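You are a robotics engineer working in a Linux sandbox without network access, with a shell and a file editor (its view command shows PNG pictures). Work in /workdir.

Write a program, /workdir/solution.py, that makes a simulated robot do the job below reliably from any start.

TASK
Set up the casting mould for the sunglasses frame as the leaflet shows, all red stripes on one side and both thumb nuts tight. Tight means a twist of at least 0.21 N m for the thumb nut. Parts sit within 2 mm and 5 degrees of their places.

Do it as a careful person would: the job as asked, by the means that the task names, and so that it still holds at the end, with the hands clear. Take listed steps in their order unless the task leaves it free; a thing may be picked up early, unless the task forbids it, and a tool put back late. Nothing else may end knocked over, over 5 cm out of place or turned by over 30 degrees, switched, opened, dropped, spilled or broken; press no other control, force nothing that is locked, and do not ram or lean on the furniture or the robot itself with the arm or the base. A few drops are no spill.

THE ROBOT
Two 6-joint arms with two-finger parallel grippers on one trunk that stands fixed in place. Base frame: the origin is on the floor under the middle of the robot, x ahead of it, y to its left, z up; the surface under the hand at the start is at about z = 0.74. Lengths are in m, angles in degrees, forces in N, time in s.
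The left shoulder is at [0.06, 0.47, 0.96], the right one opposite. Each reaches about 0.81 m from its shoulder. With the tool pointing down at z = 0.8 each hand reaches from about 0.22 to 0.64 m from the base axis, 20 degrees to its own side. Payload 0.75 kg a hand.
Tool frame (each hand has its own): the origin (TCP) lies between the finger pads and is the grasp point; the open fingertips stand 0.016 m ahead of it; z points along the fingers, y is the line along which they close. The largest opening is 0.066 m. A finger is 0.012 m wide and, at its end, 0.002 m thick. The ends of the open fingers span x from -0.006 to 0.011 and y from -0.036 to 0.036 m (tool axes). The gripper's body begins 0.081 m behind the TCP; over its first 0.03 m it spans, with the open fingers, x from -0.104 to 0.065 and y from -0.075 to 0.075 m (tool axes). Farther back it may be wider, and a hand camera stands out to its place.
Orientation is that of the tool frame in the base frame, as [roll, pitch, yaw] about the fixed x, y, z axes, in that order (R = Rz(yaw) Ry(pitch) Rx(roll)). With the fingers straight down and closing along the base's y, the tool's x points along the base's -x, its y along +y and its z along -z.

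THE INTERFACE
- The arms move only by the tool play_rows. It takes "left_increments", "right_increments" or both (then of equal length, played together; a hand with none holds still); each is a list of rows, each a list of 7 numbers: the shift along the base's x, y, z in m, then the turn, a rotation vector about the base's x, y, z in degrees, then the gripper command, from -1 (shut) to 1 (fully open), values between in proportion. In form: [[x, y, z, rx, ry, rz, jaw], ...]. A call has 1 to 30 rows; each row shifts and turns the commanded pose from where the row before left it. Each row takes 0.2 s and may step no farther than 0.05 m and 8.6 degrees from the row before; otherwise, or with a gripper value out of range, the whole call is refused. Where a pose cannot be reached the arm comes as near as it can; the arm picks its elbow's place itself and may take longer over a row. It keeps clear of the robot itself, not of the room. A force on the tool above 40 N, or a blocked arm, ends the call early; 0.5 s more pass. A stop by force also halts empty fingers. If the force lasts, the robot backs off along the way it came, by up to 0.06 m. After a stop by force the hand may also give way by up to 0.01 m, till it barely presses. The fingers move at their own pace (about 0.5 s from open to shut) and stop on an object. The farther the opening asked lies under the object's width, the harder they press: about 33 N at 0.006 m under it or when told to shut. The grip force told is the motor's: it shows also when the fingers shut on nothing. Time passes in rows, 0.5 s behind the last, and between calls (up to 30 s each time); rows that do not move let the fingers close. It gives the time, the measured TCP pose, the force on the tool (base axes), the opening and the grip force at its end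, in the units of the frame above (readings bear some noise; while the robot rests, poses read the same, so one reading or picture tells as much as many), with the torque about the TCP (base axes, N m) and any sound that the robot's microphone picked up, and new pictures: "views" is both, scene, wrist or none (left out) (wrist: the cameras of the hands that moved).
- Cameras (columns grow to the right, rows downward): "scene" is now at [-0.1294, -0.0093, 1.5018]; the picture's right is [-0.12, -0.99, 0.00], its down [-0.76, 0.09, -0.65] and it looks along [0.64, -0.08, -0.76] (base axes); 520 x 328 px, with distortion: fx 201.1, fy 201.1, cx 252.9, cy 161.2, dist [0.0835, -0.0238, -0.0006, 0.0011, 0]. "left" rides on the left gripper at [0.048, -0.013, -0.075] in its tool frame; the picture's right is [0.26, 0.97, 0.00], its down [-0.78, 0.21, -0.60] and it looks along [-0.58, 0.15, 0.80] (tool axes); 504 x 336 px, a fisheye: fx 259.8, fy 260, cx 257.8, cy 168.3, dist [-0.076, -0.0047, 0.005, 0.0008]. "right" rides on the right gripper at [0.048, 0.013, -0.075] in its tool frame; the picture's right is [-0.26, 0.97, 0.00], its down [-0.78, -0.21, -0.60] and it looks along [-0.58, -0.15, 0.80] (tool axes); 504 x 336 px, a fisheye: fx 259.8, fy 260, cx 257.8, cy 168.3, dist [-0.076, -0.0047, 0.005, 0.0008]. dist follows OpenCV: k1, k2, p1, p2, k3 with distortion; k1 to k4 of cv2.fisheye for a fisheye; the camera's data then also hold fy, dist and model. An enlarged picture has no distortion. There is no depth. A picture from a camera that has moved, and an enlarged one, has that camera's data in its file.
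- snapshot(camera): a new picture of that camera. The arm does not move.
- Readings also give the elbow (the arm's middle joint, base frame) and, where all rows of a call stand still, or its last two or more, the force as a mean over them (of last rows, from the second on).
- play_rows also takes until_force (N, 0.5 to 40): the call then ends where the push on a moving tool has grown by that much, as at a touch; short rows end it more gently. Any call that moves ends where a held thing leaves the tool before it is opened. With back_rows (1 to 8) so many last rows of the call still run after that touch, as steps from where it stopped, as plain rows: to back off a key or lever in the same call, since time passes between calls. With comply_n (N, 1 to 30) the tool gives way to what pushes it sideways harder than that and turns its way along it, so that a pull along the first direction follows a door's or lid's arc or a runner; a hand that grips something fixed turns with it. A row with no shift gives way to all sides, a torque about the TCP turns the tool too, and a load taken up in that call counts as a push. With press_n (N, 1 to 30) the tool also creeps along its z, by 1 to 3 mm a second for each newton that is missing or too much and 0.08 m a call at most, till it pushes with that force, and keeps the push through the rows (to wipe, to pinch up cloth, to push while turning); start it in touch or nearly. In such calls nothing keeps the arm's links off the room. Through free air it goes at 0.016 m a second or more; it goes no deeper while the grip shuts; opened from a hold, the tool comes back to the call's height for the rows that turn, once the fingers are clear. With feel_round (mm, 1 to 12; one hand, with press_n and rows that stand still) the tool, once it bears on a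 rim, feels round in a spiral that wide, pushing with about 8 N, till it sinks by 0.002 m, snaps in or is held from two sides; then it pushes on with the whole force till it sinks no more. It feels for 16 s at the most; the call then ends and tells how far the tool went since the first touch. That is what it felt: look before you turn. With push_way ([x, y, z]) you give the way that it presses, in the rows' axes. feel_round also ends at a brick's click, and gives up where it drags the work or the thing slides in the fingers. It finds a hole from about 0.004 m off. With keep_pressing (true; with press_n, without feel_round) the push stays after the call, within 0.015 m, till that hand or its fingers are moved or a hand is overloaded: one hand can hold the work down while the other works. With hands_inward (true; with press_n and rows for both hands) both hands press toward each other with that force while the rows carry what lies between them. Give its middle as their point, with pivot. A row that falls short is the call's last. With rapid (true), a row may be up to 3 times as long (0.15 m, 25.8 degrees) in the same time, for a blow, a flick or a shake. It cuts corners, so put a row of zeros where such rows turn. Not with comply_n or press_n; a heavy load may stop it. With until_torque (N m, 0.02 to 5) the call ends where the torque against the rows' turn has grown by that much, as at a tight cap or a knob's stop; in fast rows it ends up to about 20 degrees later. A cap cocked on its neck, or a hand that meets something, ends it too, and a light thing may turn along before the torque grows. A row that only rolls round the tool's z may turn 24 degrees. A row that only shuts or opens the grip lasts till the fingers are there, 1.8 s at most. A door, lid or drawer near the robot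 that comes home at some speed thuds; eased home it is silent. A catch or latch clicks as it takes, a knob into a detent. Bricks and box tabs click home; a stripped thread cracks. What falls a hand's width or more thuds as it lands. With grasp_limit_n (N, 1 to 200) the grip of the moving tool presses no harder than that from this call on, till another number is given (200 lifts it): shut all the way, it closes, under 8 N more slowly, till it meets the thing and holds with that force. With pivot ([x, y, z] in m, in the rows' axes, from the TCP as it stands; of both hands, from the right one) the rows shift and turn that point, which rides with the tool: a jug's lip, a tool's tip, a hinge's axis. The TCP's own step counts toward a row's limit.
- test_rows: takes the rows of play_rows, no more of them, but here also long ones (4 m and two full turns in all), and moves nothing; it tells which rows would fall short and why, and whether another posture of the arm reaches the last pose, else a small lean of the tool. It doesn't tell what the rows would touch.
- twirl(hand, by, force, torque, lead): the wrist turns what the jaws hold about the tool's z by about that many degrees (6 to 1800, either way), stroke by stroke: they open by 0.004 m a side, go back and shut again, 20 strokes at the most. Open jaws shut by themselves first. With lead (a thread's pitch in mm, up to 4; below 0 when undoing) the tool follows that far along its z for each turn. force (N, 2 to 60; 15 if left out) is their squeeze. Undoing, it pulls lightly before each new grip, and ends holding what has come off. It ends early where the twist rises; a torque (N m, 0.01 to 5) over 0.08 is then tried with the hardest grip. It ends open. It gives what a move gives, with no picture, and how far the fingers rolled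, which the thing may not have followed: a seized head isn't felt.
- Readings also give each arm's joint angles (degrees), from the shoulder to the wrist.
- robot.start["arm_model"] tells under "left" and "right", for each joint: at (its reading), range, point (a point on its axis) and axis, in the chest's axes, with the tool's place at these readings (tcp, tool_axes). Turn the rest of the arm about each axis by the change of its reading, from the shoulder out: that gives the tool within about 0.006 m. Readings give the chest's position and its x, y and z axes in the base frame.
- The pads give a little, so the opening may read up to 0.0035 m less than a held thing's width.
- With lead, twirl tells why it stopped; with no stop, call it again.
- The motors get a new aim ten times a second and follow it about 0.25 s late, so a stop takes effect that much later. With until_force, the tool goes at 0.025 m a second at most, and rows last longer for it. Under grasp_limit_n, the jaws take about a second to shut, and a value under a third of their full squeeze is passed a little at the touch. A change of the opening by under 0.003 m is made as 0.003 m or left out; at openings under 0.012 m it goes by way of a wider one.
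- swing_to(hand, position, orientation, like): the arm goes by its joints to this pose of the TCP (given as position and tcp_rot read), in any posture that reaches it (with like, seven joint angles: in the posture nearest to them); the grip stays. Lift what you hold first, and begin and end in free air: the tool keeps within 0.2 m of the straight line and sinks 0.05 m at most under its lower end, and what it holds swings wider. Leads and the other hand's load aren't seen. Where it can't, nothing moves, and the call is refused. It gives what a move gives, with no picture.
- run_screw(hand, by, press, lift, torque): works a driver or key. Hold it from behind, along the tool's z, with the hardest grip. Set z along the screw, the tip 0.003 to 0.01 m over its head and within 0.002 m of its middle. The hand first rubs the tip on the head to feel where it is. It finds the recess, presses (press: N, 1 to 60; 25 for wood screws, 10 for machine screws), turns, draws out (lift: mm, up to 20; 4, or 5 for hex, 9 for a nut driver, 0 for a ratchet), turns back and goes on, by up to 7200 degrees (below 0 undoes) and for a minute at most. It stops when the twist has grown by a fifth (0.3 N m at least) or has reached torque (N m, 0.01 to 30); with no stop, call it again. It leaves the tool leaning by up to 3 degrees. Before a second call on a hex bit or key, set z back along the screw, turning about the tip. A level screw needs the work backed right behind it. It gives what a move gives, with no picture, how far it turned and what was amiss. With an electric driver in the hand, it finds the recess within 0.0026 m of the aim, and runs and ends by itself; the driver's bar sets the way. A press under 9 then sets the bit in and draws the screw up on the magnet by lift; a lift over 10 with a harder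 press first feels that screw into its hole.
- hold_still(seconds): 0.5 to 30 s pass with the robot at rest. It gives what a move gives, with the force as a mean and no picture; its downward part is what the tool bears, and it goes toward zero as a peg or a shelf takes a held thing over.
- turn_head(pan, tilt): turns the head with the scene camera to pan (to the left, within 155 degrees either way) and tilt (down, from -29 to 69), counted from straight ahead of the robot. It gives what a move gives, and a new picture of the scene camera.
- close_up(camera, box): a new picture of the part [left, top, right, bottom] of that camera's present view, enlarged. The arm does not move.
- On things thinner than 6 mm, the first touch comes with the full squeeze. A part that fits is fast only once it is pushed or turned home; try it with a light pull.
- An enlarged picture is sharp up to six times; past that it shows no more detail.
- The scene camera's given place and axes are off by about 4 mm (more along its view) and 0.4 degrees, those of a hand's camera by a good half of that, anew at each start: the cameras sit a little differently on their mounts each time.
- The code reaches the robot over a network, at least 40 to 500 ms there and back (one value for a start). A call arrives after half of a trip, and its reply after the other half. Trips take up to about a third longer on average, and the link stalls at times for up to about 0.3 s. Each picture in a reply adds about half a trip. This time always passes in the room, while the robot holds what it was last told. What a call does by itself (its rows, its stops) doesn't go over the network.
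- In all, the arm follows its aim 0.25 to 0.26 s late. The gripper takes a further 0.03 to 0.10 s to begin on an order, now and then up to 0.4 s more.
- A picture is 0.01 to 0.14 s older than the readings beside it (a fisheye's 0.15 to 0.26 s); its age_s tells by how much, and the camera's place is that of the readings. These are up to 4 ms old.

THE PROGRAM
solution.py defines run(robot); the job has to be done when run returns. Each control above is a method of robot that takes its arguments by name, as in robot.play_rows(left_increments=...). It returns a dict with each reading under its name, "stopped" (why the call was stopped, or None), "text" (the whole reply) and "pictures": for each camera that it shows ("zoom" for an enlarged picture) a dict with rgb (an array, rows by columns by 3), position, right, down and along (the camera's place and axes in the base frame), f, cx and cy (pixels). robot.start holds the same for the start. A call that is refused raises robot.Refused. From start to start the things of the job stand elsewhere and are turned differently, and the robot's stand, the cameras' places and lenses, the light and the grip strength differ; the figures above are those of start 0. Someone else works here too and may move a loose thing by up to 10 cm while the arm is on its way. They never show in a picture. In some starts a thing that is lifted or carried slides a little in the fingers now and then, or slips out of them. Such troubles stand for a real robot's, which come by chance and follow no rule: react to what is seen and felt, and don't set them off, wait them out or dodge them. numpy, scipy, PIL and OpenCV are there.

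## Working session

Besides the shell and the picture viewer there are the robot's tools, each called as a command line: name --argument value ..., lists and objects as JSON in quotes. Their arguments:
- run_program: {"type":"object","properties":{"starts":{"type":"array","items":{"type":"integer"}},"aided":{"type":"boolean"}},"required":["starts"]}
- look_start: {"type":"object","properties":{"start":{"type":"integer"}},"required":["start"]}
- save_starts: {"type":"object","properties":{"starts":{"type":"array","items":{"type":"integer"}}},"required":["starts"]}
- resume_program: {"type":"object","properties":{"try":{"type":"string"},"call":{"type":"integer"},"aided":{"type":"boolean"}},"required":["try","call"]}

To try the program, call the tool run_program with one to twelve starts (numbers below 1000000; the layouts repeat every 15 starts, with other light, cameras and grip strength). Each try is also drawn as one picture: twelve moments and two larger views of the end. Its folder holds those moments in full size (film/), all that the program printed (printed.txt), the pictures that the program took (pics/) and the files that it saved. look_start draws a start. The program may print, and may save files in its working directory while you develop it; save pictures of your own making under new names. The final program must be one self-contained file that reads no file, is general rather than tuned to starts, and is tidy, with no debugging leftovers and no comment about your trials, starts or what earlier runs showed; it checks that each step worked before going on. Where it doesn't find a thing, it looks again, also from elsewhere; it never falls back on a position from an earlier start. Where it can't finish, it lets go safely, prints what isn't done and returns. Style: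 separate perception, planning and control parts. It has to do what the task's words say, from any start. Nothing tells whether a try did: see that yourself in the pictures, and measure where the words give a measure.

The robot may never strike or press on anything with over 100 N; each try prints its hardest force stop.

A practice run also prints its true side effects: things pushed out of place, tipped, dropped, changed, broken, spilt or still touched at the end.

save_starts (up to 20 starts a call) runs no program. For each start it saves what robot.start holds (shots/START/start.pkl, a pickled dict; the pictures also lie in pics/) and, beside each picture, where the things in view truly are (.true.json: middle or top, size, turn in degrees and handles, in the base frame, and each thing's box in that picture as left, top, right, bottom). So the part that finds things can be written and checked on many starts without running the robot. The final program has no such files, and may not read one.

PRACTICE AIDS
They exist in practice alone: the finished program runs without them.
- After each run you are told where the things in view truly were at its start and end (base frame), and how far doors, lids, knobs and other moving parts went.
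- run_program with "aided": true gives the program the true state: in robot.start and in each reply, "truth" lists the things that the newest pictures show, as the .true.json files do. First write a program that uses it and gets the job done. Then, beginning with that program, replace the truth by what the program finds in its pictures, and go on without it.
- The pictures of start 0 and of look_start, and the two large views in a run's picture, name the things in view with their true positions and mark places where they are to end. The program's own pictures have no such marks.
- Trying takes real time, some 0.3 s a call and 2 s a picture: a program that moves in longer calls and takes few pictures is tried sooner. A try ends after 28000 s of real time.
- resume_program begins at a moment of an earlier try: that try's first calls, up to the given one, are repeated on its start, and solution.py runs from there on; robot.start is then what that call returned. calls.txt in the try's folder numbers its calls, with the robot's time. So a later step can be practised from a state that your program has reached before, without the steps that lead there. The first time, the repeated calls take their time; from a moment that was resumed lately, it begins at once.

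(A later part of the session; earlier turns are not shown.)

View /workdir/v/a.png

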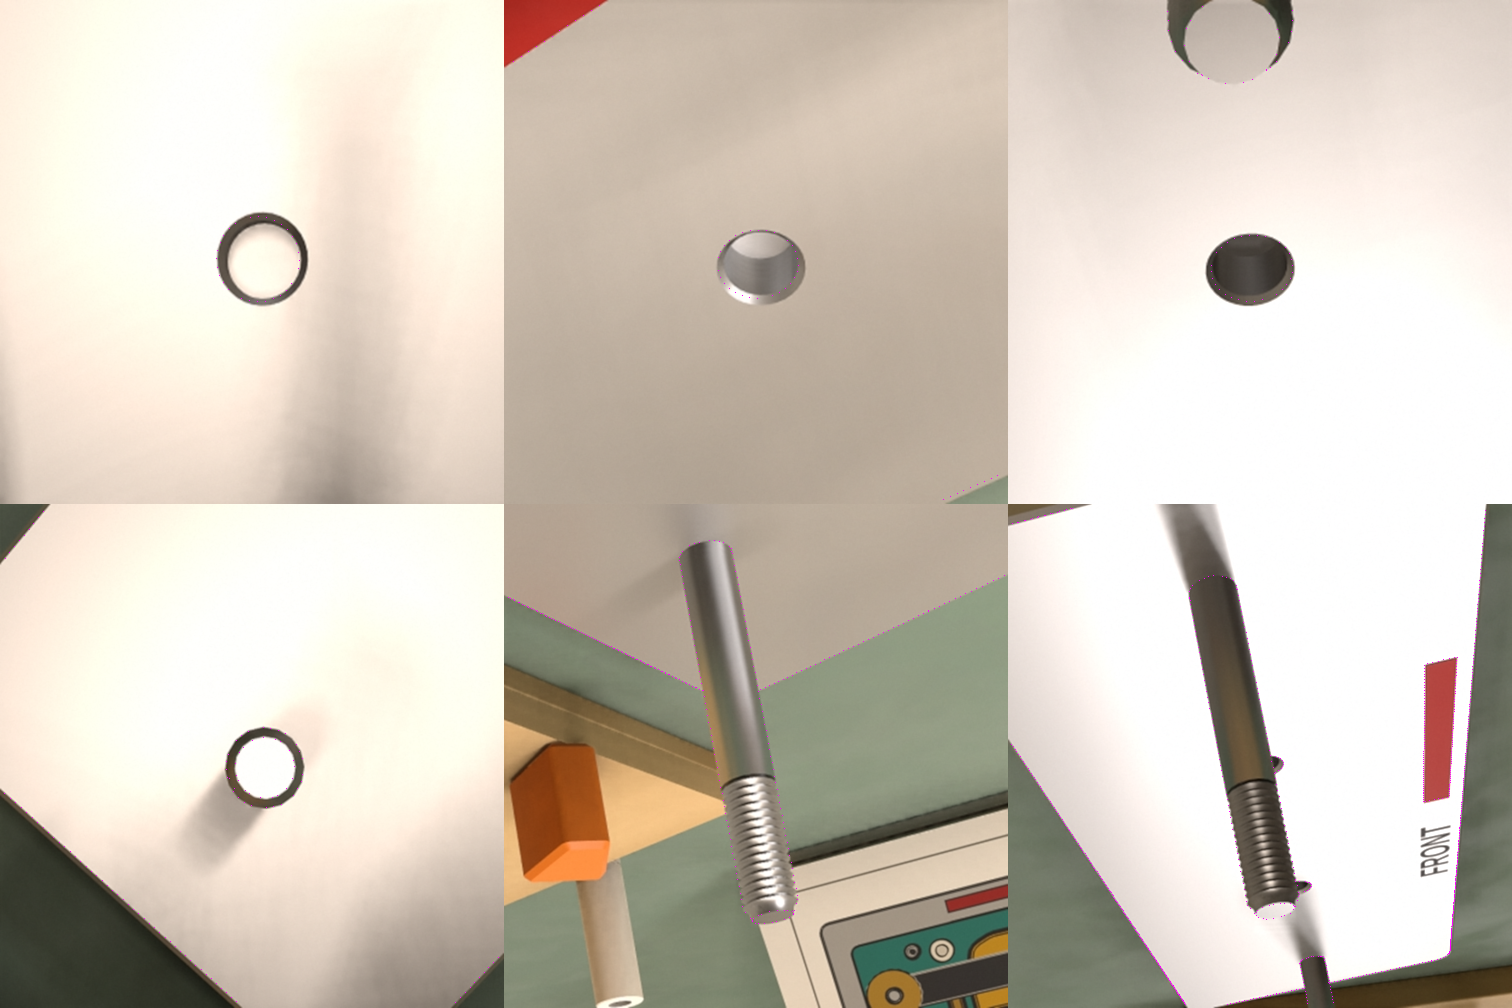

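```bash
cd /workdir; ls -la . src exp dev runs; wc -l src/*.py
```

```text
.:
total 92
drwxr-xr-x 10 agent agent  4096 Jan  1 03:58 .
drwxr-xr-x 22 root  root   4096 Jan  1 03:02 ..
-rw-r--r--  1 agent agent   275 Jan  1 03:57 build.py
drwxr-xr-x  3 agent agent  4096 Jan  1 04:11 dev
drwxr-xr-x  2 agent agent  4096 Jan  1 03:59 exp
-rw-r--r--  1 agent agent   521 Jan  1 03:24 mont.py
drwxr-xr-x  2 agent agent  4096 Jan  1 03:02 pics
drwxr-xr-x 28 agent agent  4096 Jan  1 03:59 runs
drwxr-xr-x 17 agent agent  4096 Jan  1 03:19 shots
-rw-r--r--  1 agent agent 35630 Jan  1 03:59 solution.py
drwxr-xr-x  2 agent agent  4096 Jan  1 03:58 src
drwxr-xr-x  3 agent agent  4096 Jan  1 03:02 start0
drwxr-xr-x  2 agent agent  4096 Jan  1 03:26 v

dev:
total 380
drwxr-xr-x  3 agent agent   4096 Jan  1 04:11 .
drwxr-xr-x 10 agent agent   4096 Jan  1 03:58 ..
drwxr-xr-x  2 agent agent   4096 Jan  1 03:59 __pycache__
-rw-r--r--  1 agent agent   4398 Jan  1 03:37 ba.py
-rw-r--r--  1 agent agent   1185 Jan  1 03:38 c1.py
-rw-r--r--  1 agent agent    769 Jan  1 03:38 c2.py
-rw-r--r--  1 agent agent   2279 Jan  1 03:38 c3.py
-rw-r--r--  1 agent agent   1347 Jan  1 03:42 c4.py
-rw-r--r--  1 agent agent    403 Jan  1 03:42 c5.py
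-rw-r--r--  1 agent agent 126072 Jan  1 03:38 cal2.pkl
-rw-r--r--  1 agent agent 126015 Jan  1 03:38 cal4.pkl
-rw-r--r--  1 agent agent   4198 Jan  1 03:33 fit.py
-rw-r--r--  1 agent agent   1133 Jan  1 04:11 g1.py
-rw-r--r--  1 agent agent   2564 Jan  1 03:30 h.py
-rw-r--r--  1 agent agent   1537 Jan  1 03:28 kin.py
-rw-r--r--  1 agent agent   1663 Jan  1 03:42 ld.py
-rw-r--r--  1 agent agent  28867 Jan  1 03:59 lib.py
-rw-r--r--  1 agent agent   1097 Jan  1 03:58 rec.py
-rw-r--r--  1 agent agent   3979 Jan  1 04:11 sb.py
-rw-r--r--  1 agent agent   3229 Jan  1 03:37 solid.py
-rw-r--r--  1 agent agent   1952 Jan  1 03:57 t1.py
-rw-r--r--  1 agent agent   2145 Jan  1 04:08 t2.py
-rw-r--r--  1 agent agent    578 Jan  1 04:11 t3.py
-rw-r--r--  1 agent agent    546 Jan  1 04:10 t4.py
-rw-r--r--  1 agent agent   1114 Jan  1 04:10 t5.py
-rw-r--r--  1 agent agent   1800 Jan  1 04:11 t6.py

exp:
total 20
drwxr-xr-x  2 agent agent 4096 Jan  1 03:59 .
drwxr-xr-x 10 agent agent 4096 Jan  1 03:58 ..
-rw-r--r--  1 agent agent 2967 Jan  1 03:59 common.py
-rw-r--r--  1 agent agent 6761 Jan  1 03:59 x.py

runs:
total 112
drwxr-xr-x 28 agent agent 4096 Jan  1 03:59 .
drwxr-xr-x 10 agent agent 4096 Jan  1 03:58 ..
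drwxr-xr-x  3 agent agent 4096 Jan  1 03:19 002_start1
drwxr-xr-x  4 agent agent 4096 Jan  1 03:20 003_start0
drwxr-xr-x  4 agent agent 4096 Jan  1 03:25 004_start0
drwxr-xr-x  4 agent agent 4096 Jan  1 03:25 004_start1
drwxr-xr-x  4 agent agent 4096 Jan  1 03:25 004_start2
drwxr-xr-x  4 agent agent 4096 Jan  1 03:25 004_start3
drwxr-xr-x  4 agent agent 4096 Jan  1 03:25 004_start4
drwxr-xr-x  4 agent agent 4096 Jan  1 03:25 004_start5
drwxr-xr-x  4 agent agent 4096 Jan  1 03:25 004_start6
drwxr-xr-x  4 agent agent 4096 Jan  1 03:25 004_start7
drwxr-xr-x  4 agent agent 4096 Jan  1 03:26 005_start10
drwxr-xr-x  4 agent agent 4096 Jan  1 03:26 005_start11
drwxr-xr-x  4 agent agent 4096 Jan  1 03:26 005_start12
drwxr-xr-x  4 agent agent 4096 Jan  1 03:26 005_start13
drwxr-xr-x  4 agent agent 4096 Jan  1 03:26 005_start14
drwxr-xr-x  4 agent agent 4096 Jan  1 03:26 005_start8
drwxr-xr-x  4 agent agent 4096 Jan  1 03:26 005_start9
drwxr-xr-x  4 agent agent 4096 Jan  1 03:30 006_start0
drwxr-xr-x  4 agent agent 4096 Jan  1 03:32 007_start0
drwxr-xr-x  4 agent agent 4096 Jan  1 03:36 008_start2
drwxr-xr-x  4 agent agent 4096 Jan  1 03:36 008_start4
drwxr-xr-x  4 agent agent 4096 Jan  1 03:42 009_start12
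drwxr-xr-x  4 agent agent 4096 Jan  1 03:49 010_start12
drwxr-xr-x  4 agent agent 4096 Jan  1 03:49 010_start3
drwxr-xr-x  4 agent agent 4096 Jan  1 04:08 011_start0
drwxr-xr-x  4 agent agent 4096 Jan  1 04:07 011_start3

src:
total 48
drwxr-xr-x  2 agent agent  4096 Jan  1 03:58 .
drwxr-xr-x 10 agent agent  4096 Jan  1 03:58 ..
-rw-r--r--  1 agent agent  5612 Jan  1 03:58 a_base.py
-rw-r--r--  1 agent agent  5757 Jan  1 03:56 b_solid.py
-rw-r--r--  1 agent agent   791 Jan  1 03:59 c_parts.py
-rw-r--r--  1 agent agent 11844 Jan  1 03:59 d_vision.py
-rw-r--r--  1 agent agent  4863 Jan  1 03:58 g_control.py
  172 src/a_base.py
  117 src/b_solid.py
   29 src/c_parts.py
  229 src/d_vision.py
  100 src/g_control.py
  647 total
```

```bash
cd /workdir; cat src/a_base.py src/b_solid.py src/c_parts.py
```

```text
"""Sets up the casting mould for the sunglasses frame, in the order of its leaflet.

The file has five parts: geometry and models, perception, planning, control and the job.
Poses are 4 x 4 matrices in the base frame, in metres. Shapes are drawn in millimetres.
"""
import itertools

import cv2
import numpy as np
from scipy import ndimage
from scipy.optimize import least_squares
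from scipy.spatial import ConvexHull
from scipy.spatial.transform import Rotation

MM = 1e-3
DEG = np.pi / 180
TABLE = 0.74
UP = np.array([0.0, 0.0, 1.0])
SIDES = ("right", "left")
OPEN = 0.066


class Trouble(Exception):
    """A step did not work as planned."""


# ======================================================================================
# Geometry and models
# ======================================================================================

def unit(v):
    return v / (np.linalg.norm(v, axis=-1, keepdims=True) + 1e-12)


def rot_x(a):
    c, s = np.cos(a), np.sin(a)
    return np.array([[1, 0, 0], [0, c, -s], [0, s, c]])


def rot_y(a):
    c, s = np.cos(a), np.sin(a)
    return np.array([[c, 0, s], [0, 1, 0], [-s, 0, c]])


def rot_z(a):
    c, s = np.cos(a), np.sin(a)
    return np.array([[c, -s, 0], [s, c, 0], [0, 0, 1]])


def rotation(vector):
    return cv2.Rodrigues(np.asarray(vector, float))[0]


def rotation_vector(matrix):
    return Rotation.from_matrix(matrix).as_rotvec()


def frame(axes=None, place=(0, 0, 0)):
    pose = np.eye(4)
    if axes is not None:
        pose[:3, :3] = axes
    pose[:3, 3] = place
    return pose


def flat_frame(x, y, z, yaw):
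    return frame(rot_z(yaw), (x, y, z))


def inverse(pose):
    return frame(pose[:3, :3].T, -pose[:3, :3].T @ pose[:3, 3])


def apply(pose, points):
    return points @ pose[:3, :3].T + pose[:3, 3]


def shifted(pose, shift):
    return frame(pose[:3, :3], pose[:3, 3] + shift)


def raised(pose, height):
    return shifted(pose, UP * height)


def from_twist(twist):
    return frame(rotation(twist[3:]), twist[:3])


def to_twist(pose):
    return np.r_[pose[:3, 3], rotation_vector(pose[:3, :3])]


def yaw_of(pose):
    return np.arctan2(pose[1, 0], pose[0, 0])


def wrapped(angle):
    return (angle + np.pi) % (2 * np.pi) - np.pi


def tool_axes(heading, lean, spin):
    """Fingers down, leaning their tips towards the heading, rolled about their own axis."""
    return rot_z(heading) @ rot_y(-lean) @ np.diag([-1.0, 1, -1]) @ rot_z(spin)


def camera_frame(picture):
    u, _, v = np.linalg.svd(np.stack([picture["right"], picture["down"], picture["along"]], 1))
    return frame(u @ v, picture["position"])


class ArmModel:
    """Kinematics of one arm, with the errors of its joint readings and of its camera mount."""

    UPPER, FORE, HAND = np.array([0.06, 0, 0.3]), 0.3, 0.2
    HAND_TO_TOOL = np.array([[0, 0, 1.0], [0, 1, 0], [-1, 0, 0]])
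    LOW = np.array([-165, -95, 26, -165, 12, -166]) * DEG
    HIGH = np.array([165, 64, 168, 165, 119, 166]) * DEG

    def __init__(self, side, start):
        self.side = side
        self.shoulder = np.array([0.06, 0.47 if side == "left" else -0.47, 0.96])
        tool = frame(np.array(start["arm_model"][side]["tool_axes"]).T, start[side + "_position"])
        tool[:3, :3] = rotation(rotation_vector(tool[:3, :3]))
        self.given_mount = inverse(tool) @ camera_frame(start["pictures"][side])
        self.errors = np.zeros(12)

    @property
    def mount(self):
        return self.given_mount @ from_twist(self.errors[6:])

    def chain(self, q):
        """A point on each joint's axis, the axes, and the tool's pose."""
        upper = rot_z(q[0]) @ rot_y(q[1])
        elbow = self.shoulder + upper @ self.UPPER
        fore = upper @ rot_y(q[2] - np.pi / 2) @ rot_x(q[3])
        wrist = elbow + self.FORE * fore[:, 0]
        hand = fore @ rot_y(q[4]) @ rot_x(q[5])
        points = np.array([self.shoulder, self.shoulder, elbow, wrist, wrist, wrist])
        axes = np.array([UP, upper[:, 1], upper[:, 1], fore[:, 0], fore[:, 1], hand[:, 0]])
        return points, axes, frame(hand @ self.HAND_TO_TOOL, wrist + self.HAND * hand[:, 0])

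    def forward(self, q):
        return self.chain(q)[2]

    def backward(self, pose):
        """Joint angles for a pose; beyond its reach the arm is taken as stretched out."""
        wrist = pose[:3, 3] - self.HAND * pose[:3, 2] - self.shoulder
        upper, bend = np.linalg.norm(self.UPPER), np.arctan2(self.UPPER[0], self.UPPER[2])
        span = min(np.linalg.norm(wrist), upper + self.FORE - 1e-9)
        at_shoulder = np.arccos((upper ** 2 + span ** 2 - self.FORE ** 2) / (2 * upper * span))
        at_elbow = np.arccos((upper ** 2 + self.FORE ** 2 - span ** 2) / (2 * upper * self.FORE))
        q0 = np.arctan2(wrist[1], wrist[0])
        q1 = np.pi / 2 - np.arctan2(wrist[2], np.hypot(wrist[0], wrist[1])) - at_shoulder - bend
        q2 = np.pi - at_elbow + bend
        m = (rot_z(q0) @ rot_y(q1 + q2 - np.pi / 2)).T @ pose[:3, :3] @ self.HAND_TO_TOOL.T
        return np.array([q0, q1, q2, np.arctan2(m[1, 0], -m[2, 0]),
                         np.arccos(np.clip(m[0, 0], -1, 1)), np.arctan2(m[0, 1], m[0, 2])])

    def true_pose(self, q):
        return self.forward(q + self.errors[:6])

    def joints_for(self, pose):
        """The readings at which the tool truly has this pose."""
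        return self.backward(pose) - self.errors[:6]

    def reaches(self, pose):
        q = self.joints_for(pose)
        return bool(np.all((q > self.LOW) & (q < self.HIGH)))

    def joints_at(self, picture):
        return self.backward(camera_frame(picture) @ inverse(self.given_mount))


def circle(radius, x=0, y=0, corners=32):
    angles = (np.arange(corners) + 0.5) * 2 * np.pi / corners
    radius = radius * (1 + (np.pi / corners) ** 2 / 4)
    return np.c_[x + radius * np.cos(angles), y + radius * np.sin(angles)]


def rounded(outline, radius):
    """An anticlockwise convex outline with its corners rounded off."""
    core = grown(np.asarray(outline, float), -radius)
    way = np.roll(core, -1, 0) - core
    after = np.arctan2(-way[:, 0], way[:, 1])
    before = np.roll(after, 1)
    angles = before[:, None] + wrapped(after - before)[:, None] * np.linspace(0, 1, 5)
    return (core[:, None] + radius * np.dstack([np.cos(angles), np.sin(angles)])).reshape(-1, 2)


def box(length, width, radius=0, x=0, y=0):
    outline = np.array([[1, 1], [-1, 1], [-1, -1], [1, -1]]) * [length / 2, width / 2] + [x, y]
    return rounded(outline, radius) if radius else outline


def grown(outline, by):
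    way = unit(np.roll(outline, -1, 0) - outline)
    after = np.c_[way[:, 1], -way[:, 0]]
    before = np.roll(after, 1, 0)
    return outline + by * (after + before) / (1 + (after * before).sum(1))[:, None]


class Solid:
    """A shape made of convex pieces, with sample points on its edges and on its faces."""

    def __init__(self, spacing):
        self.spacing = spacing
        self.pieces, self.edge_sets = [], []

    def add_edges(self, a, b, face_a, face_b, ring):
        steps = np.linalg.norm(b - a, axis=1) / self.spacing
        counts = np.diff(np.round(np.r_[0, np.cumsum(steps)])) if ring else np.round(steps)
        counts = self.counts_for(counts.astype(int))
        edge = np.repeat(np.arange(len(a)), counts)
        rank = np.arange(len(edge)) - (np.cumsum(counts) - counts)[edge]
        points = a[edge] + (b - a)[edge] * ((rank + 0.5) / counts[edge])[:, None]
        self.edge_sets.append((points * MM, unit(b - a)[edge], face_a[edge], face_b[edge]))

    def counts_for(self, counts):
        return counts

    def loft(self, rings, hollow=False, stands=False):
        """A piece through outlines at rising heights, or the mouth of a hole."""
        a = np.array([np.c_[outline, np.full(len(outline), z)] for outline, z in rings])
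        b = np.roll(a, -1, 1)
        walls = unit(np.cross((b - a)[:-1] + (b - a)[1:], a[1:] - a[:-1])) * (-1 if hollow else 1)
        top = np.tile(UP, (1, a.shape[1], 1))
        faces = np.concatenate([top if stands else -top, walls, top])
        for k in range(hollow, len(a)):
            self.add_edges(a[k], b[k], faces[k], faces[k + 1], True)
        if not hollow:
            for k, wall in enumerate(walls):
                self.add_edges(a[k], a[k + 1], np.roll(wall, 1, 0), wall, False)
            self.pieces.append(a.reshape(-1, 3) * MM)
        return self

    def prism(self, outline, low, high, top=0, bottom=0):
        rings = [(grown(outline, -bottom), low)] if bottom else []
        rings += [(outline, low + bottom), (outline, high - top)]
        return self.loft(rings + ([(grown(outline, -top), high)] if top else []))

    def turned(self, profile, x=0, y=0, stands=False):
        return self.loft([(circle(radius, x, y), z) for radius, z in profile], stands=stands)

    def hole(self, outline, z, chamfer=0):
        rings = [(outline, z - chamfer - 1), (outline, z - chamfer)]
        return self.loft(rings + ([(grown(outline, chamfer), z)] if chamfer else []), hollow=True)

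    def mark(self, points):
        """A painted outline on a flat face."""
        facing = np.tile(unit(np.cross(points[1] - points[0], points[2] - points[1])), (len(points), 1))
        self.add_edges(points, np.roll(points, -1, 0), facing, facing / 2, True)
        return self

    def finish(self):
        self.points, self.ways, self.face_a, self.face_b = map(np.concatenate, zip(*self.edge_sets))
        self.sharp = (self.face_a * self.face_b).sum(1) < 0.87
        hulls = [ConvexHull(piece) for piece in self.pieces]
        self.planes = [np.unique(hull.equations.round(6), axis=0) for hull in hulls]
        self.corners = np.concatenate([piece[hull.vertices] for piece, hull in zip(self.pieces, hulls)])
        self.middle = (self.corners.min(0) + self.corners.max(0)) / 2
        self.radius = np.linalg.norm(self.corners - self.middle, axis=1).max()
        return self

    def seen_edges(self, eye):
        """Which edge points show from this place: the outline and the sharp edges."""
        view = eye - self.points
        a, b = (self.face_a * view).sum(1) > 0, (self.face_b * view).sum(1) > 0
        seen = np.flatnonzero((a ^ b) | (a & b & self.sharp))
        return seen[~self.hides(self.points[seen], eye)] if len(self.pieces) > 1 else seen

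    def hides(self, points, eye, margin=-0.25 * MM):
        """Which of the points lie behind the shape, grown by the margin."""
        hidden = np.zeros(len(points), bool)
        rays = unit(points - eye)
        offset = self.middle - eye
        near = np.flatnonzero(offset @ offset - (rays @ offset) ** 2 < (self.radius + 2 * abs(margin)) ** 2)
        for planes in self.planes if len(near) else ():
            at_point = points[near] @ planes[:, :3].T + planes[:, 3] - margin
            drop = at_point - (planes[:, :3] @ eye + planes[:, 3] - margin)
            crossing = at_point / np.where(np.abs(drop) < 1e-12, -1e-12, drop)
            enter = np.where(drop >= 1e-12, crossing, 0).max(1).clip(0)
            leave = np.where(drop < 1e-12, crossing, 1).min(1).clip(max=1)
            hidden[near] |= enter < leave
        return hidden

    def distance(self, points):
        """A lower bound of each point's distance from the shape, below zero inside it."""
        return np.min([(points @ planes[:, :3].T + planes[:, 3]).max(1) for planes in self.planes], 0)


def bolster_shape():
    solid = Solid(1.5).prism(box(248, 90, 6), 0, 14, top=1)
    for side in (-1, 1):
        solid.turned([(3.9, 14), (3.9, 69), (3, 70)], 97 * side, stands=True)
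        solid.hole(circle(4.2, 34.5 * side), 14, 0.8)
    return solid.mark(np.c_[box(60, 6, 0, 30, -38), np.full(4, 14)]).finish()


def board_shape():
    return Solid(3).prism(box(250, 250), 0, 12).finish()


def finger_shape():
    return Solid(2).loft([(box(44, 22, 0, 3, 11), -81), (box(54, 22, 0, 4, 11), -52), (box(12, 2, 0, 0, 1), 16)]).finish()


class Thing:
    def __init__(self, solid, pose):
        self.solid, self.pose = solid, pose

    @property
    def body(self):
        return self.solid, self.pose


FINGER = finger_shape()
RAIL = Solid(4).prism(box(30, 150), -111, -81).finish()
```

```bash
cd /workdir; cat src/d_vision.py src/g_control.py
```

```text
# ======================================================================================
# Perception
# ======================================================================================

class Picture:
    """One picture with its lens, its camera's pose and whatever of the hand stands in it."""

    def __init__(self, data, pose, blockers=()):
        self.data, self.pose, self.blockers = data, pose, list(blockers)
        self.rgb = cv2.GaussianBlur(data["rgb"].astype(np.float32), (0, 0), 0.7)
        self.size = np.array(self.rgb.shape[1::-1])
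        self.focal = np.array([data["f"], data.get("fy", data["f"])])
        self.centre = np.array([data["cx"], data["cy"]])

    @property
    def eye(self):
        return self.pose[:3, 3]

    def pixels(self, points):
        local = (points - self.eye) @ self.pose[:3, :3]
        xy, z = local[..., :2], local[..., 2:]
        k = self.data.get("dist")
        if self.data.get("model") == "fisheye":
            r = np.linalg.norm(xy, axis=-1, keepdims=True) + 1e-12
            angle = np.minimum(np.arctan2(r, z), 1.5)
            xy = xy / r * angle * np.polyval([k[3], k[2], k[1], k[0], 1], angle ** 2)
        else:
            xy = xy / np.maximum(z, 1e-4)
            if k is not None:
                r2 = np.minimum((xy ** 2).sum(-1, keepdims=True), 3.0)
                xy = (xy * (np.polyval([k[4], k[1], k[0], 1], r2) + 2 * (xy @ [k[3], k[2]])[..., None])
                      + r2 * [k[3], k[2]])
        return self.centre + self.focal * xy

    def inside(self, pixels, border=3):
        return ((pixels > border) & (pixels < self.size - 1 - border)).all(-1)

    def blocked(self, points, others=()):
        """Which points are hidden by the hand or by other bodies."""
        hidden = np.zeros(len(points), bool)
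        for bodies, margin in ((self.blockers, 1.2 * MM), (others, -0.25 * MM)):
            for solid, pose in bodies:
                back = inverse(pose)
                hidden |= solid.hides(apply(back, points), apply(back, self.eye), margin)
        return hidden

    def sample(self, image, pixels):
        flat = pixels.reshape(-1, 2).astype(np.float32)
        padded = np.resize(flat, (len(flat) // 1024 + 1, 1024, 2))
        values = cv2.remap(image, padded, None, cv2.INTER_LINEAR, borderMode=cv2.BORDER_REPLICATE)
        return values.reshape(-1, *image.shape[2:])[:len(flat)].reshape(pixels.shape[:-1] + image.shape[2:])

    def edge_points(self, bodies, others=(), apart=0.0):
        """The bodies' edge points that show, with their pixels and their normals in the picture."""
        points, ways = [], []
        for k, (solid, pose) in enumerate(bodies):
            eye = apply(inverse(pose), self.eye)
            seen = solid.seen_edges(eye)
            pitch = solid.spacing * MM * self.focal[0] / np.linalg.norm(eye - solid.middle)
            seen = seen[::max(1, int(apart / pitch))]
            world = apply(pose, solid.points[seen])
            keep = np.flatnonzero(self.inside(self.pixels(world)))
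            keep = keep[~self.blocked(world[keep], [*bodies[:k], *bodies[k + 1:], *others])]
            points.append(world[keep])
            ways.append(solid.ways[seen[keep]] @ pose[:3, :3].T)
        points = np.concatenate(points)
        pixels = self.pixels(points)
        along = unit(self.pixels(points + 1e-4 * np.concatenate(ways)) - pixels)
        return points, pixels, along[:, ::-1] * [-1, 1]

    def steps_across(self, pixels, normals, reach):
        """The steps in colour along each normal: how far off each one lies and how strong it is."""
        ticks = np.arange(-reach - 2, reach + 3)
        lines = pixels[:, None] + ticks[:, None] * normals[:, None]
        aside = normals[:, None, ::-1] * [-1, 1]
        profile = self.sample(self.rgb, np.stack([lines - aside, lines, lines + aside])).mean(0)
        slope = np.linalg.norm(profile[:, 2:] - profile[:, :-2], axis=-1) / 2
        before, at, after = slope[:, :-2], slope[:, 1:-1], slope[:, 2:]
        peak = (at >= before) & (at > after) & (at > 1.5)
        offsets = ticks[2:-2] + 0.5 * (before - after) / np.minimum(before - 2 * at + after, -1e-6)
        return offsets * peak, np.minimum(at, 12) * peak


class Match:
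    """How a body lies on the edges in pictures: the motion that brought it there and how well it fits."""

    def __init__(self, motion, information, support, count):
        self.motion, self.information, self.support, self.count = motion, information, support, count


def align(pictures, bodies, anchor, spread, reaches, others=()):
    """The rigid motion of the bodies that lays their edges on those in the pictures.

    `spread` is how far they may be off, along and about the axes of `anchor`.
    `reaches` are the distances in pixels within which edges are sought, round by round.
    """
    prior = np.diag(1 / np.square(spread))
    local = np.eye(4)
    for reach in reaches:
        now = anchor @ local
        moved = [(solid, now @ inverse(anchor) @ pose) for solid, pose in bodies]
        rows = []
        for picture in pictures:
            points, pixels, normals = picture.edge_points(moved, others, apart=max(3, reach / 2))
            if len(points):
                probes = picture.pixels(points[:, None] + 1e-5 * now[:3, :3].T) - pixels[:, None]
                slide = (probes * normals[:, None]).sum(-1) / 1e-5
                turn = np.cross(apply(inverse(now), points), slide)
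                rows.append((np.c_[slide, turn], *picture.steps_across(pixels, normals, reach)))
        if not rows:
            return Match(np.eye(4), np.zeros((6, 6)), 0.0, 0)
        jacobian, offsets, strengths = map(np.concatenate, zip(*rows))
        step = np.zeros(6)
        for sigma in np.geomspace(reach / 1.5, max(reach / 6, 0.7), 7):
            weights = strengths * np.exp(-0.5 * ((offsets - (jacobian @ step)[:, None]) / sigma) ** 2)
            total = weights.sum(1)
            targets, trust = (weights * offsets).sum(1) / (total + 1e-9), total / (total + 2)
            weighted = jacobian.T * trust / (4 * sigma ** 2)
            information = weighted @ jacobian
            step = np.linalg.solve(information + prior, weighted @ targets - prior @ to_twist(local))
        local = local @ from_twist(step)
    return Match(anchor @ local @ inverse(anchor), information, trust.mean(), len(trust))


class Sighting:
    """Where a fixed body was seen to lie in a camera's frame, and how sure that is."""

    def __init__(self, camera, joints, target, picture, anchor, match):
        self.camera, self.joints, self.target = camera, joints, target
        self.anchor = inverse(target.pose) @ anchor
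        self.seen = inverse(picture.pose) @ match.motion @ anchor
        loose = np.diag([1 / 0.05 ** 2] * 3 + [1 / 0.3 ** 2] * 3)
        scatter = np.diag([(0.2 * MM) ** 2] * 3 + [(0.08 * DEG) ** 2] * 3)
        self.whiten = np.linalg.inv(np.linalg.cholesky(np.linalg.inv(match.information + loose) + scatter))


class Calibration:
    """Finds the errors of the joint readings and camera mounts, and the places of the fixed bodies."""

    ARM_SPREAD = np.r_[np.array([1.2, 1.2, 1.2, 3, 3, 3]) * DEG, [3 * MM] * 3, [0.25 * DEG] * 3]
    HEAD_SPREAD = np.r_[[6 * MM] * 3, [0.5 * DEG] * 3]

    def __init__(self, models):
        self.models = models
        self.head_errors = np.zeros(6)
        self.sightings = []

    def camera_pose(self, camera, joints):
        """The true pose of a hand's camera at these joint readings, or of the head's at this given pose."""
        if camera == "scene":
            return joints @ from_twist(self.head_errors)
        return self.models[camera].true_pose(joints) @ self.models[camera].mount

    def misfit(self, sighting):
        expected = inverse(self.camera_pose(sighting.camera, sighting.joints)) @ sighting.target.pose
        return sighting.whiten @ to_twist(inverse(sighting.seen) @ expected @ sighting.anchor)

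    def solve(self):
        targets = list(dict.fromkeys(sighting.target for sighting in self.sightings))
        spread = np.r_[self.ARM_SPREAD, self.ARM_SPREAD, self.HEAD_SPREAD]
        state = np.r_[self.models["right"].errors, self.models["left"].errors, self.head_errors,
                      [v for target in targets for v in (*target.pose[:2, 3], yaw_of(target.pose))]]
        columns = {"right": range(12), "left": range(12, 24), "scene": range(24, 30)}

        def adopt(x):
            self.models["right"].errors, self.models["left"].errors = x[:12], x[12:24]
            self.head_errors = x[24:30]
            for target, (px, py, yaw) in zip(targets, x[30:].reshape(-1, 3)):
                target.pose = flat_frame(px, py, target.pose[2, 3], yaw)

        jacobians = np.zeros((len(self.sightings), 6, len(state)))
        for turn in range(6):
            adopt(state)
            misfits = np.array([self.misfit(sighting) for sighting in self.sightings])
            for column in range(len(state)) if turn in (0, 3) else ():
                adopt(state + 1e-6 * (np.arange(len(state)) == column))
                for k, sighting in enumerate(self.sightings):
                    if column in columns[sighting.camera] or (column - 30) // 3 == targets.index(sighting.target):
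                        jacobians[k, :, column] = (self.misfit(sighting) - misfits[k]) / 1e-6
            trust = 1 / np.sqrt(1 + (misfits ** 2).sum(1) / 12) ** (0.5 if turn < 2 else 1)
            rows = np.vstack([np.concatenate(jacobians * trust[:, None, None]), np.eye(30, len(state)) / spread[:, None]])
            wanted = -np.r_[(misfits * trust[:, None]).ravel(), state[:30] / spread]
            state = state + np.linalg.lstsq(rows, wanted, rcond=None)[0]
        adopt(state)


def hand_bodies(tool, width):
    """The fingers and the rail that they run on."""
    return [(FINGER, tool @ frame(np.diag([1, side, 1]), (0, side * width / 2, 0))) for side in (1, -1)] + [(RAIL, tool)]


class Cameras:
    """Takes pictures and gives them their true camera poses."""

    def __init__(self, robot, hands, calibration):
        self.robot, self.hands, self.calibration = robot, hands, calibration
        self.latest = dict(robot.start["pictures"])

    def picture(self, camera, data):
        if camera == "scene":
            joints = camera_frame(data)
            blockers = [body for hand in self.hands.values() for body in hand_bodies(hand.pose, hand.width)]
        else:
            hand = self.hands[camera]
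            joints = hand.model.joints_at(data)
            blockers = hand_bodies(hand.model.true_pose(joints), hand.width)
        picture = Picture(data, self.calibration.camera_pose(camera, joints), blockers)
        picture.camera, picture.joints = camera, joints
        return picture

    def wide(self, camera):
        self.latest[camera] = self.robot.snapshot(camera=camera)["pictures"][camera]
        return self.picture(camera, self.latest[camera])

    def close(self, camera, points, border=6):
        """An enlarged picture that holds these points."""
        if camera == "scene":
            pose = self.calibration.camera_pose(camera, camera_frame(self.latest[camera]))
        else:
            pose = self.calibration.camera_pose(camera, self.hands[camera].q)
        lens = Picture(self.latest[camera], pose)
        pixels = lens.pixels(np.atleast_2d(points)).clip(0, lens.size)
        shape = lens.size / lens.size[0] if camera == "scene" else np.ones(2)
        half = np.minimum(max(((np.ptp(pixels, axis=0) / 2 + border) / shape).max(), 36) * shape, lens.size / 2)
        middle = np.clip((pixels.min(0) + pixels.max(0)) / 2, half, lens.size - half)
        corners = [int(round(v)) for v in (*(middle - half), *(middle + half))]
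        return self.picture(camera, self.robot.close_up(camera=camera, box=corners)["pictures"]["zoom"])


# ======================================================================================
# Control
# ======================================================================================

class Hand:
    """Moves one arm to true poses, making up for the play and friction of its joints."""

    PLAY = np.array([0.15, 0.9, 0.45, 0.25, 0.2, 0.3]) * DEG

    def __init__(self, robot, model):
        self.robot, self.model, self.side = robot, model, model.side
        self.jaw = OPEN
        self.lag = np.zeros(6)
        self.read(robot.start)
        self.command = model.forward(self.q)

    @property
    def pose(self):
        return self.model.true_pose(self.q)

    def read(self, reply):
        axes = Rotation.from_euler("xyz", reply[self.side + "_tcp_rot"], degrees=True).as_matrix()
        self.q = self.model.backward(frame(axes, reply[self.side + "_position"]))
        self.width = reply[self.side + "_width"]
        self.force = np.array(reply[self.side + "_contact_force"])
        self.torque = np.array(reply[self.side + "_ft_torque"])

    def play(self, commands, rest=0, **options):
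        """Runs through commanded poses, a row each, and tells why it was stopped, if it was."""
        rows, jaw = [], 2 * self.jaw / OPEN - 1
        for command in commands:
            shift = command[:3, 3] - self.command[:3, 3]
            turn = rotation_vector(command[:3, :3] @ self.command[:3, :3].T) / DEG
            parts = int(max(np.linalg.norm(shift) / 0.049, np.linalg.norm(turn) / 8.5)) + 1
            rows += [[*(shift / parts), *(turn / parts), jaw]] * parts
            self.command = command
        rows += [[0.0] * 6 + [jaw]] * rest
        for first in range(0, len(rows), 30):
            reply = self.robot.play_rows(**{self.side + "_increments": rows[first:first + 30]}, **options)
            self.read(reply)
            if reply["stopped"]:
                self.command = self.model.forward(self.q)
                self.lag = np.zeros(6)
                return reply["stopped"]
        return None

    def follow(self, path, rest=0, learn=True):
        """Runs through joint angles, aiming each joint ahead by its play."""
        start = last = self.q
        lead = np.clip((self.model.backward(self.command) - self.q - self.lag) / self.PLAY, -1, 1)
        commands = []
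        for q in path:
            lead = np.clip(lead + (q - last) / (0.03 * DEG), -1, 1)
            commands.append(self.model.forward(q + self.lag + self.PLAY * lead))
            last = q
        stopped = self.play(commands, rest)
        if learn and not stopped:
            behind = self.model.backward(self.command) - self.q
            moved = (np.abs(lead) == 1) & ((self.q - start) * lead > 0.1 * DEG)
            self.lag = np.where(moved, behind - self.PLAY * lead, np.clip(self.lag, behind - self.PLAY, behind + self.PLAY))
        return stopped

    def sweep(self, goal, rest=0):
        """Goes by the joints to these joint angles."""
        ends = [self.model.forward(q)[:3, 3] for q in (self.q, goal)]
        count = int(max(np.abs(goal - self.q).max() / (7 * DEG), np.linalg.norm(ends[1] - ends[0]) / 0.035)) + 2
        shares = np.linspace(0, 1, count + 1)[1:]
        shares = (shares + (1 - np.cos(np.pi * shares)) / 2) / 2
        return self.follow([self.q + (goal - self.q) * share for share in shares], rest)

    def glide(self, goal, step=8 * MM, rest=0, learn=True):
        """Goes on a straight line to a true pose."""
        return self.follow([self.model.joints_for(pose) for pose in between(self.pose, goal, step)], rest, learn)

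    def error(self, goal, point=(0, 0, 0)):
        """How far a point that rides with the tool is from where it should be, and how far the tool is turned."""
        point = np.array(point, float)
        return apply(self.pose, point) - apply(goal, point), rotation_vector(self.pose[:3, :3] @ goal[:3, :3].T)

    def settle(self, goal, point=(0, 0, 0), aside=0.4 * MM, height=1.2 * MM, turn=0.5 * DEG, tries=6):
        for _ in range(tries):
            shift, twist = self.error(goal, point)
            if np.linalg.norm(shift[:2]) < aside and abs(shift[2]) < height and np.linalg.norm(twist) < turn:
                return True
            self.glide(goal, rest=1)
        return False

    def set_jaw(self, width, **options):
        self.jaw = float(np.clip(width, 0, OPEN))
        return self.play([], rest=1, **options)


def between(start, goal, step):
    """Poses on the straight way from one to the other, the first left out."""
    shift, turn = goal[:3, 3] - start[:3, 3], rotation_vector(goal[:3, :3] @ start[:3, :3].T)
    count = int(max(np.linalg.norm(shift), 0.1 * np.linalg.norm(turn)) / step) + 1
    return [frame(rotation(turn * share) @ start[:3, :3], start[:3, 3] + shift * share)
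            for share in np.linspace(0, 1, count + 1)[1:]]
```

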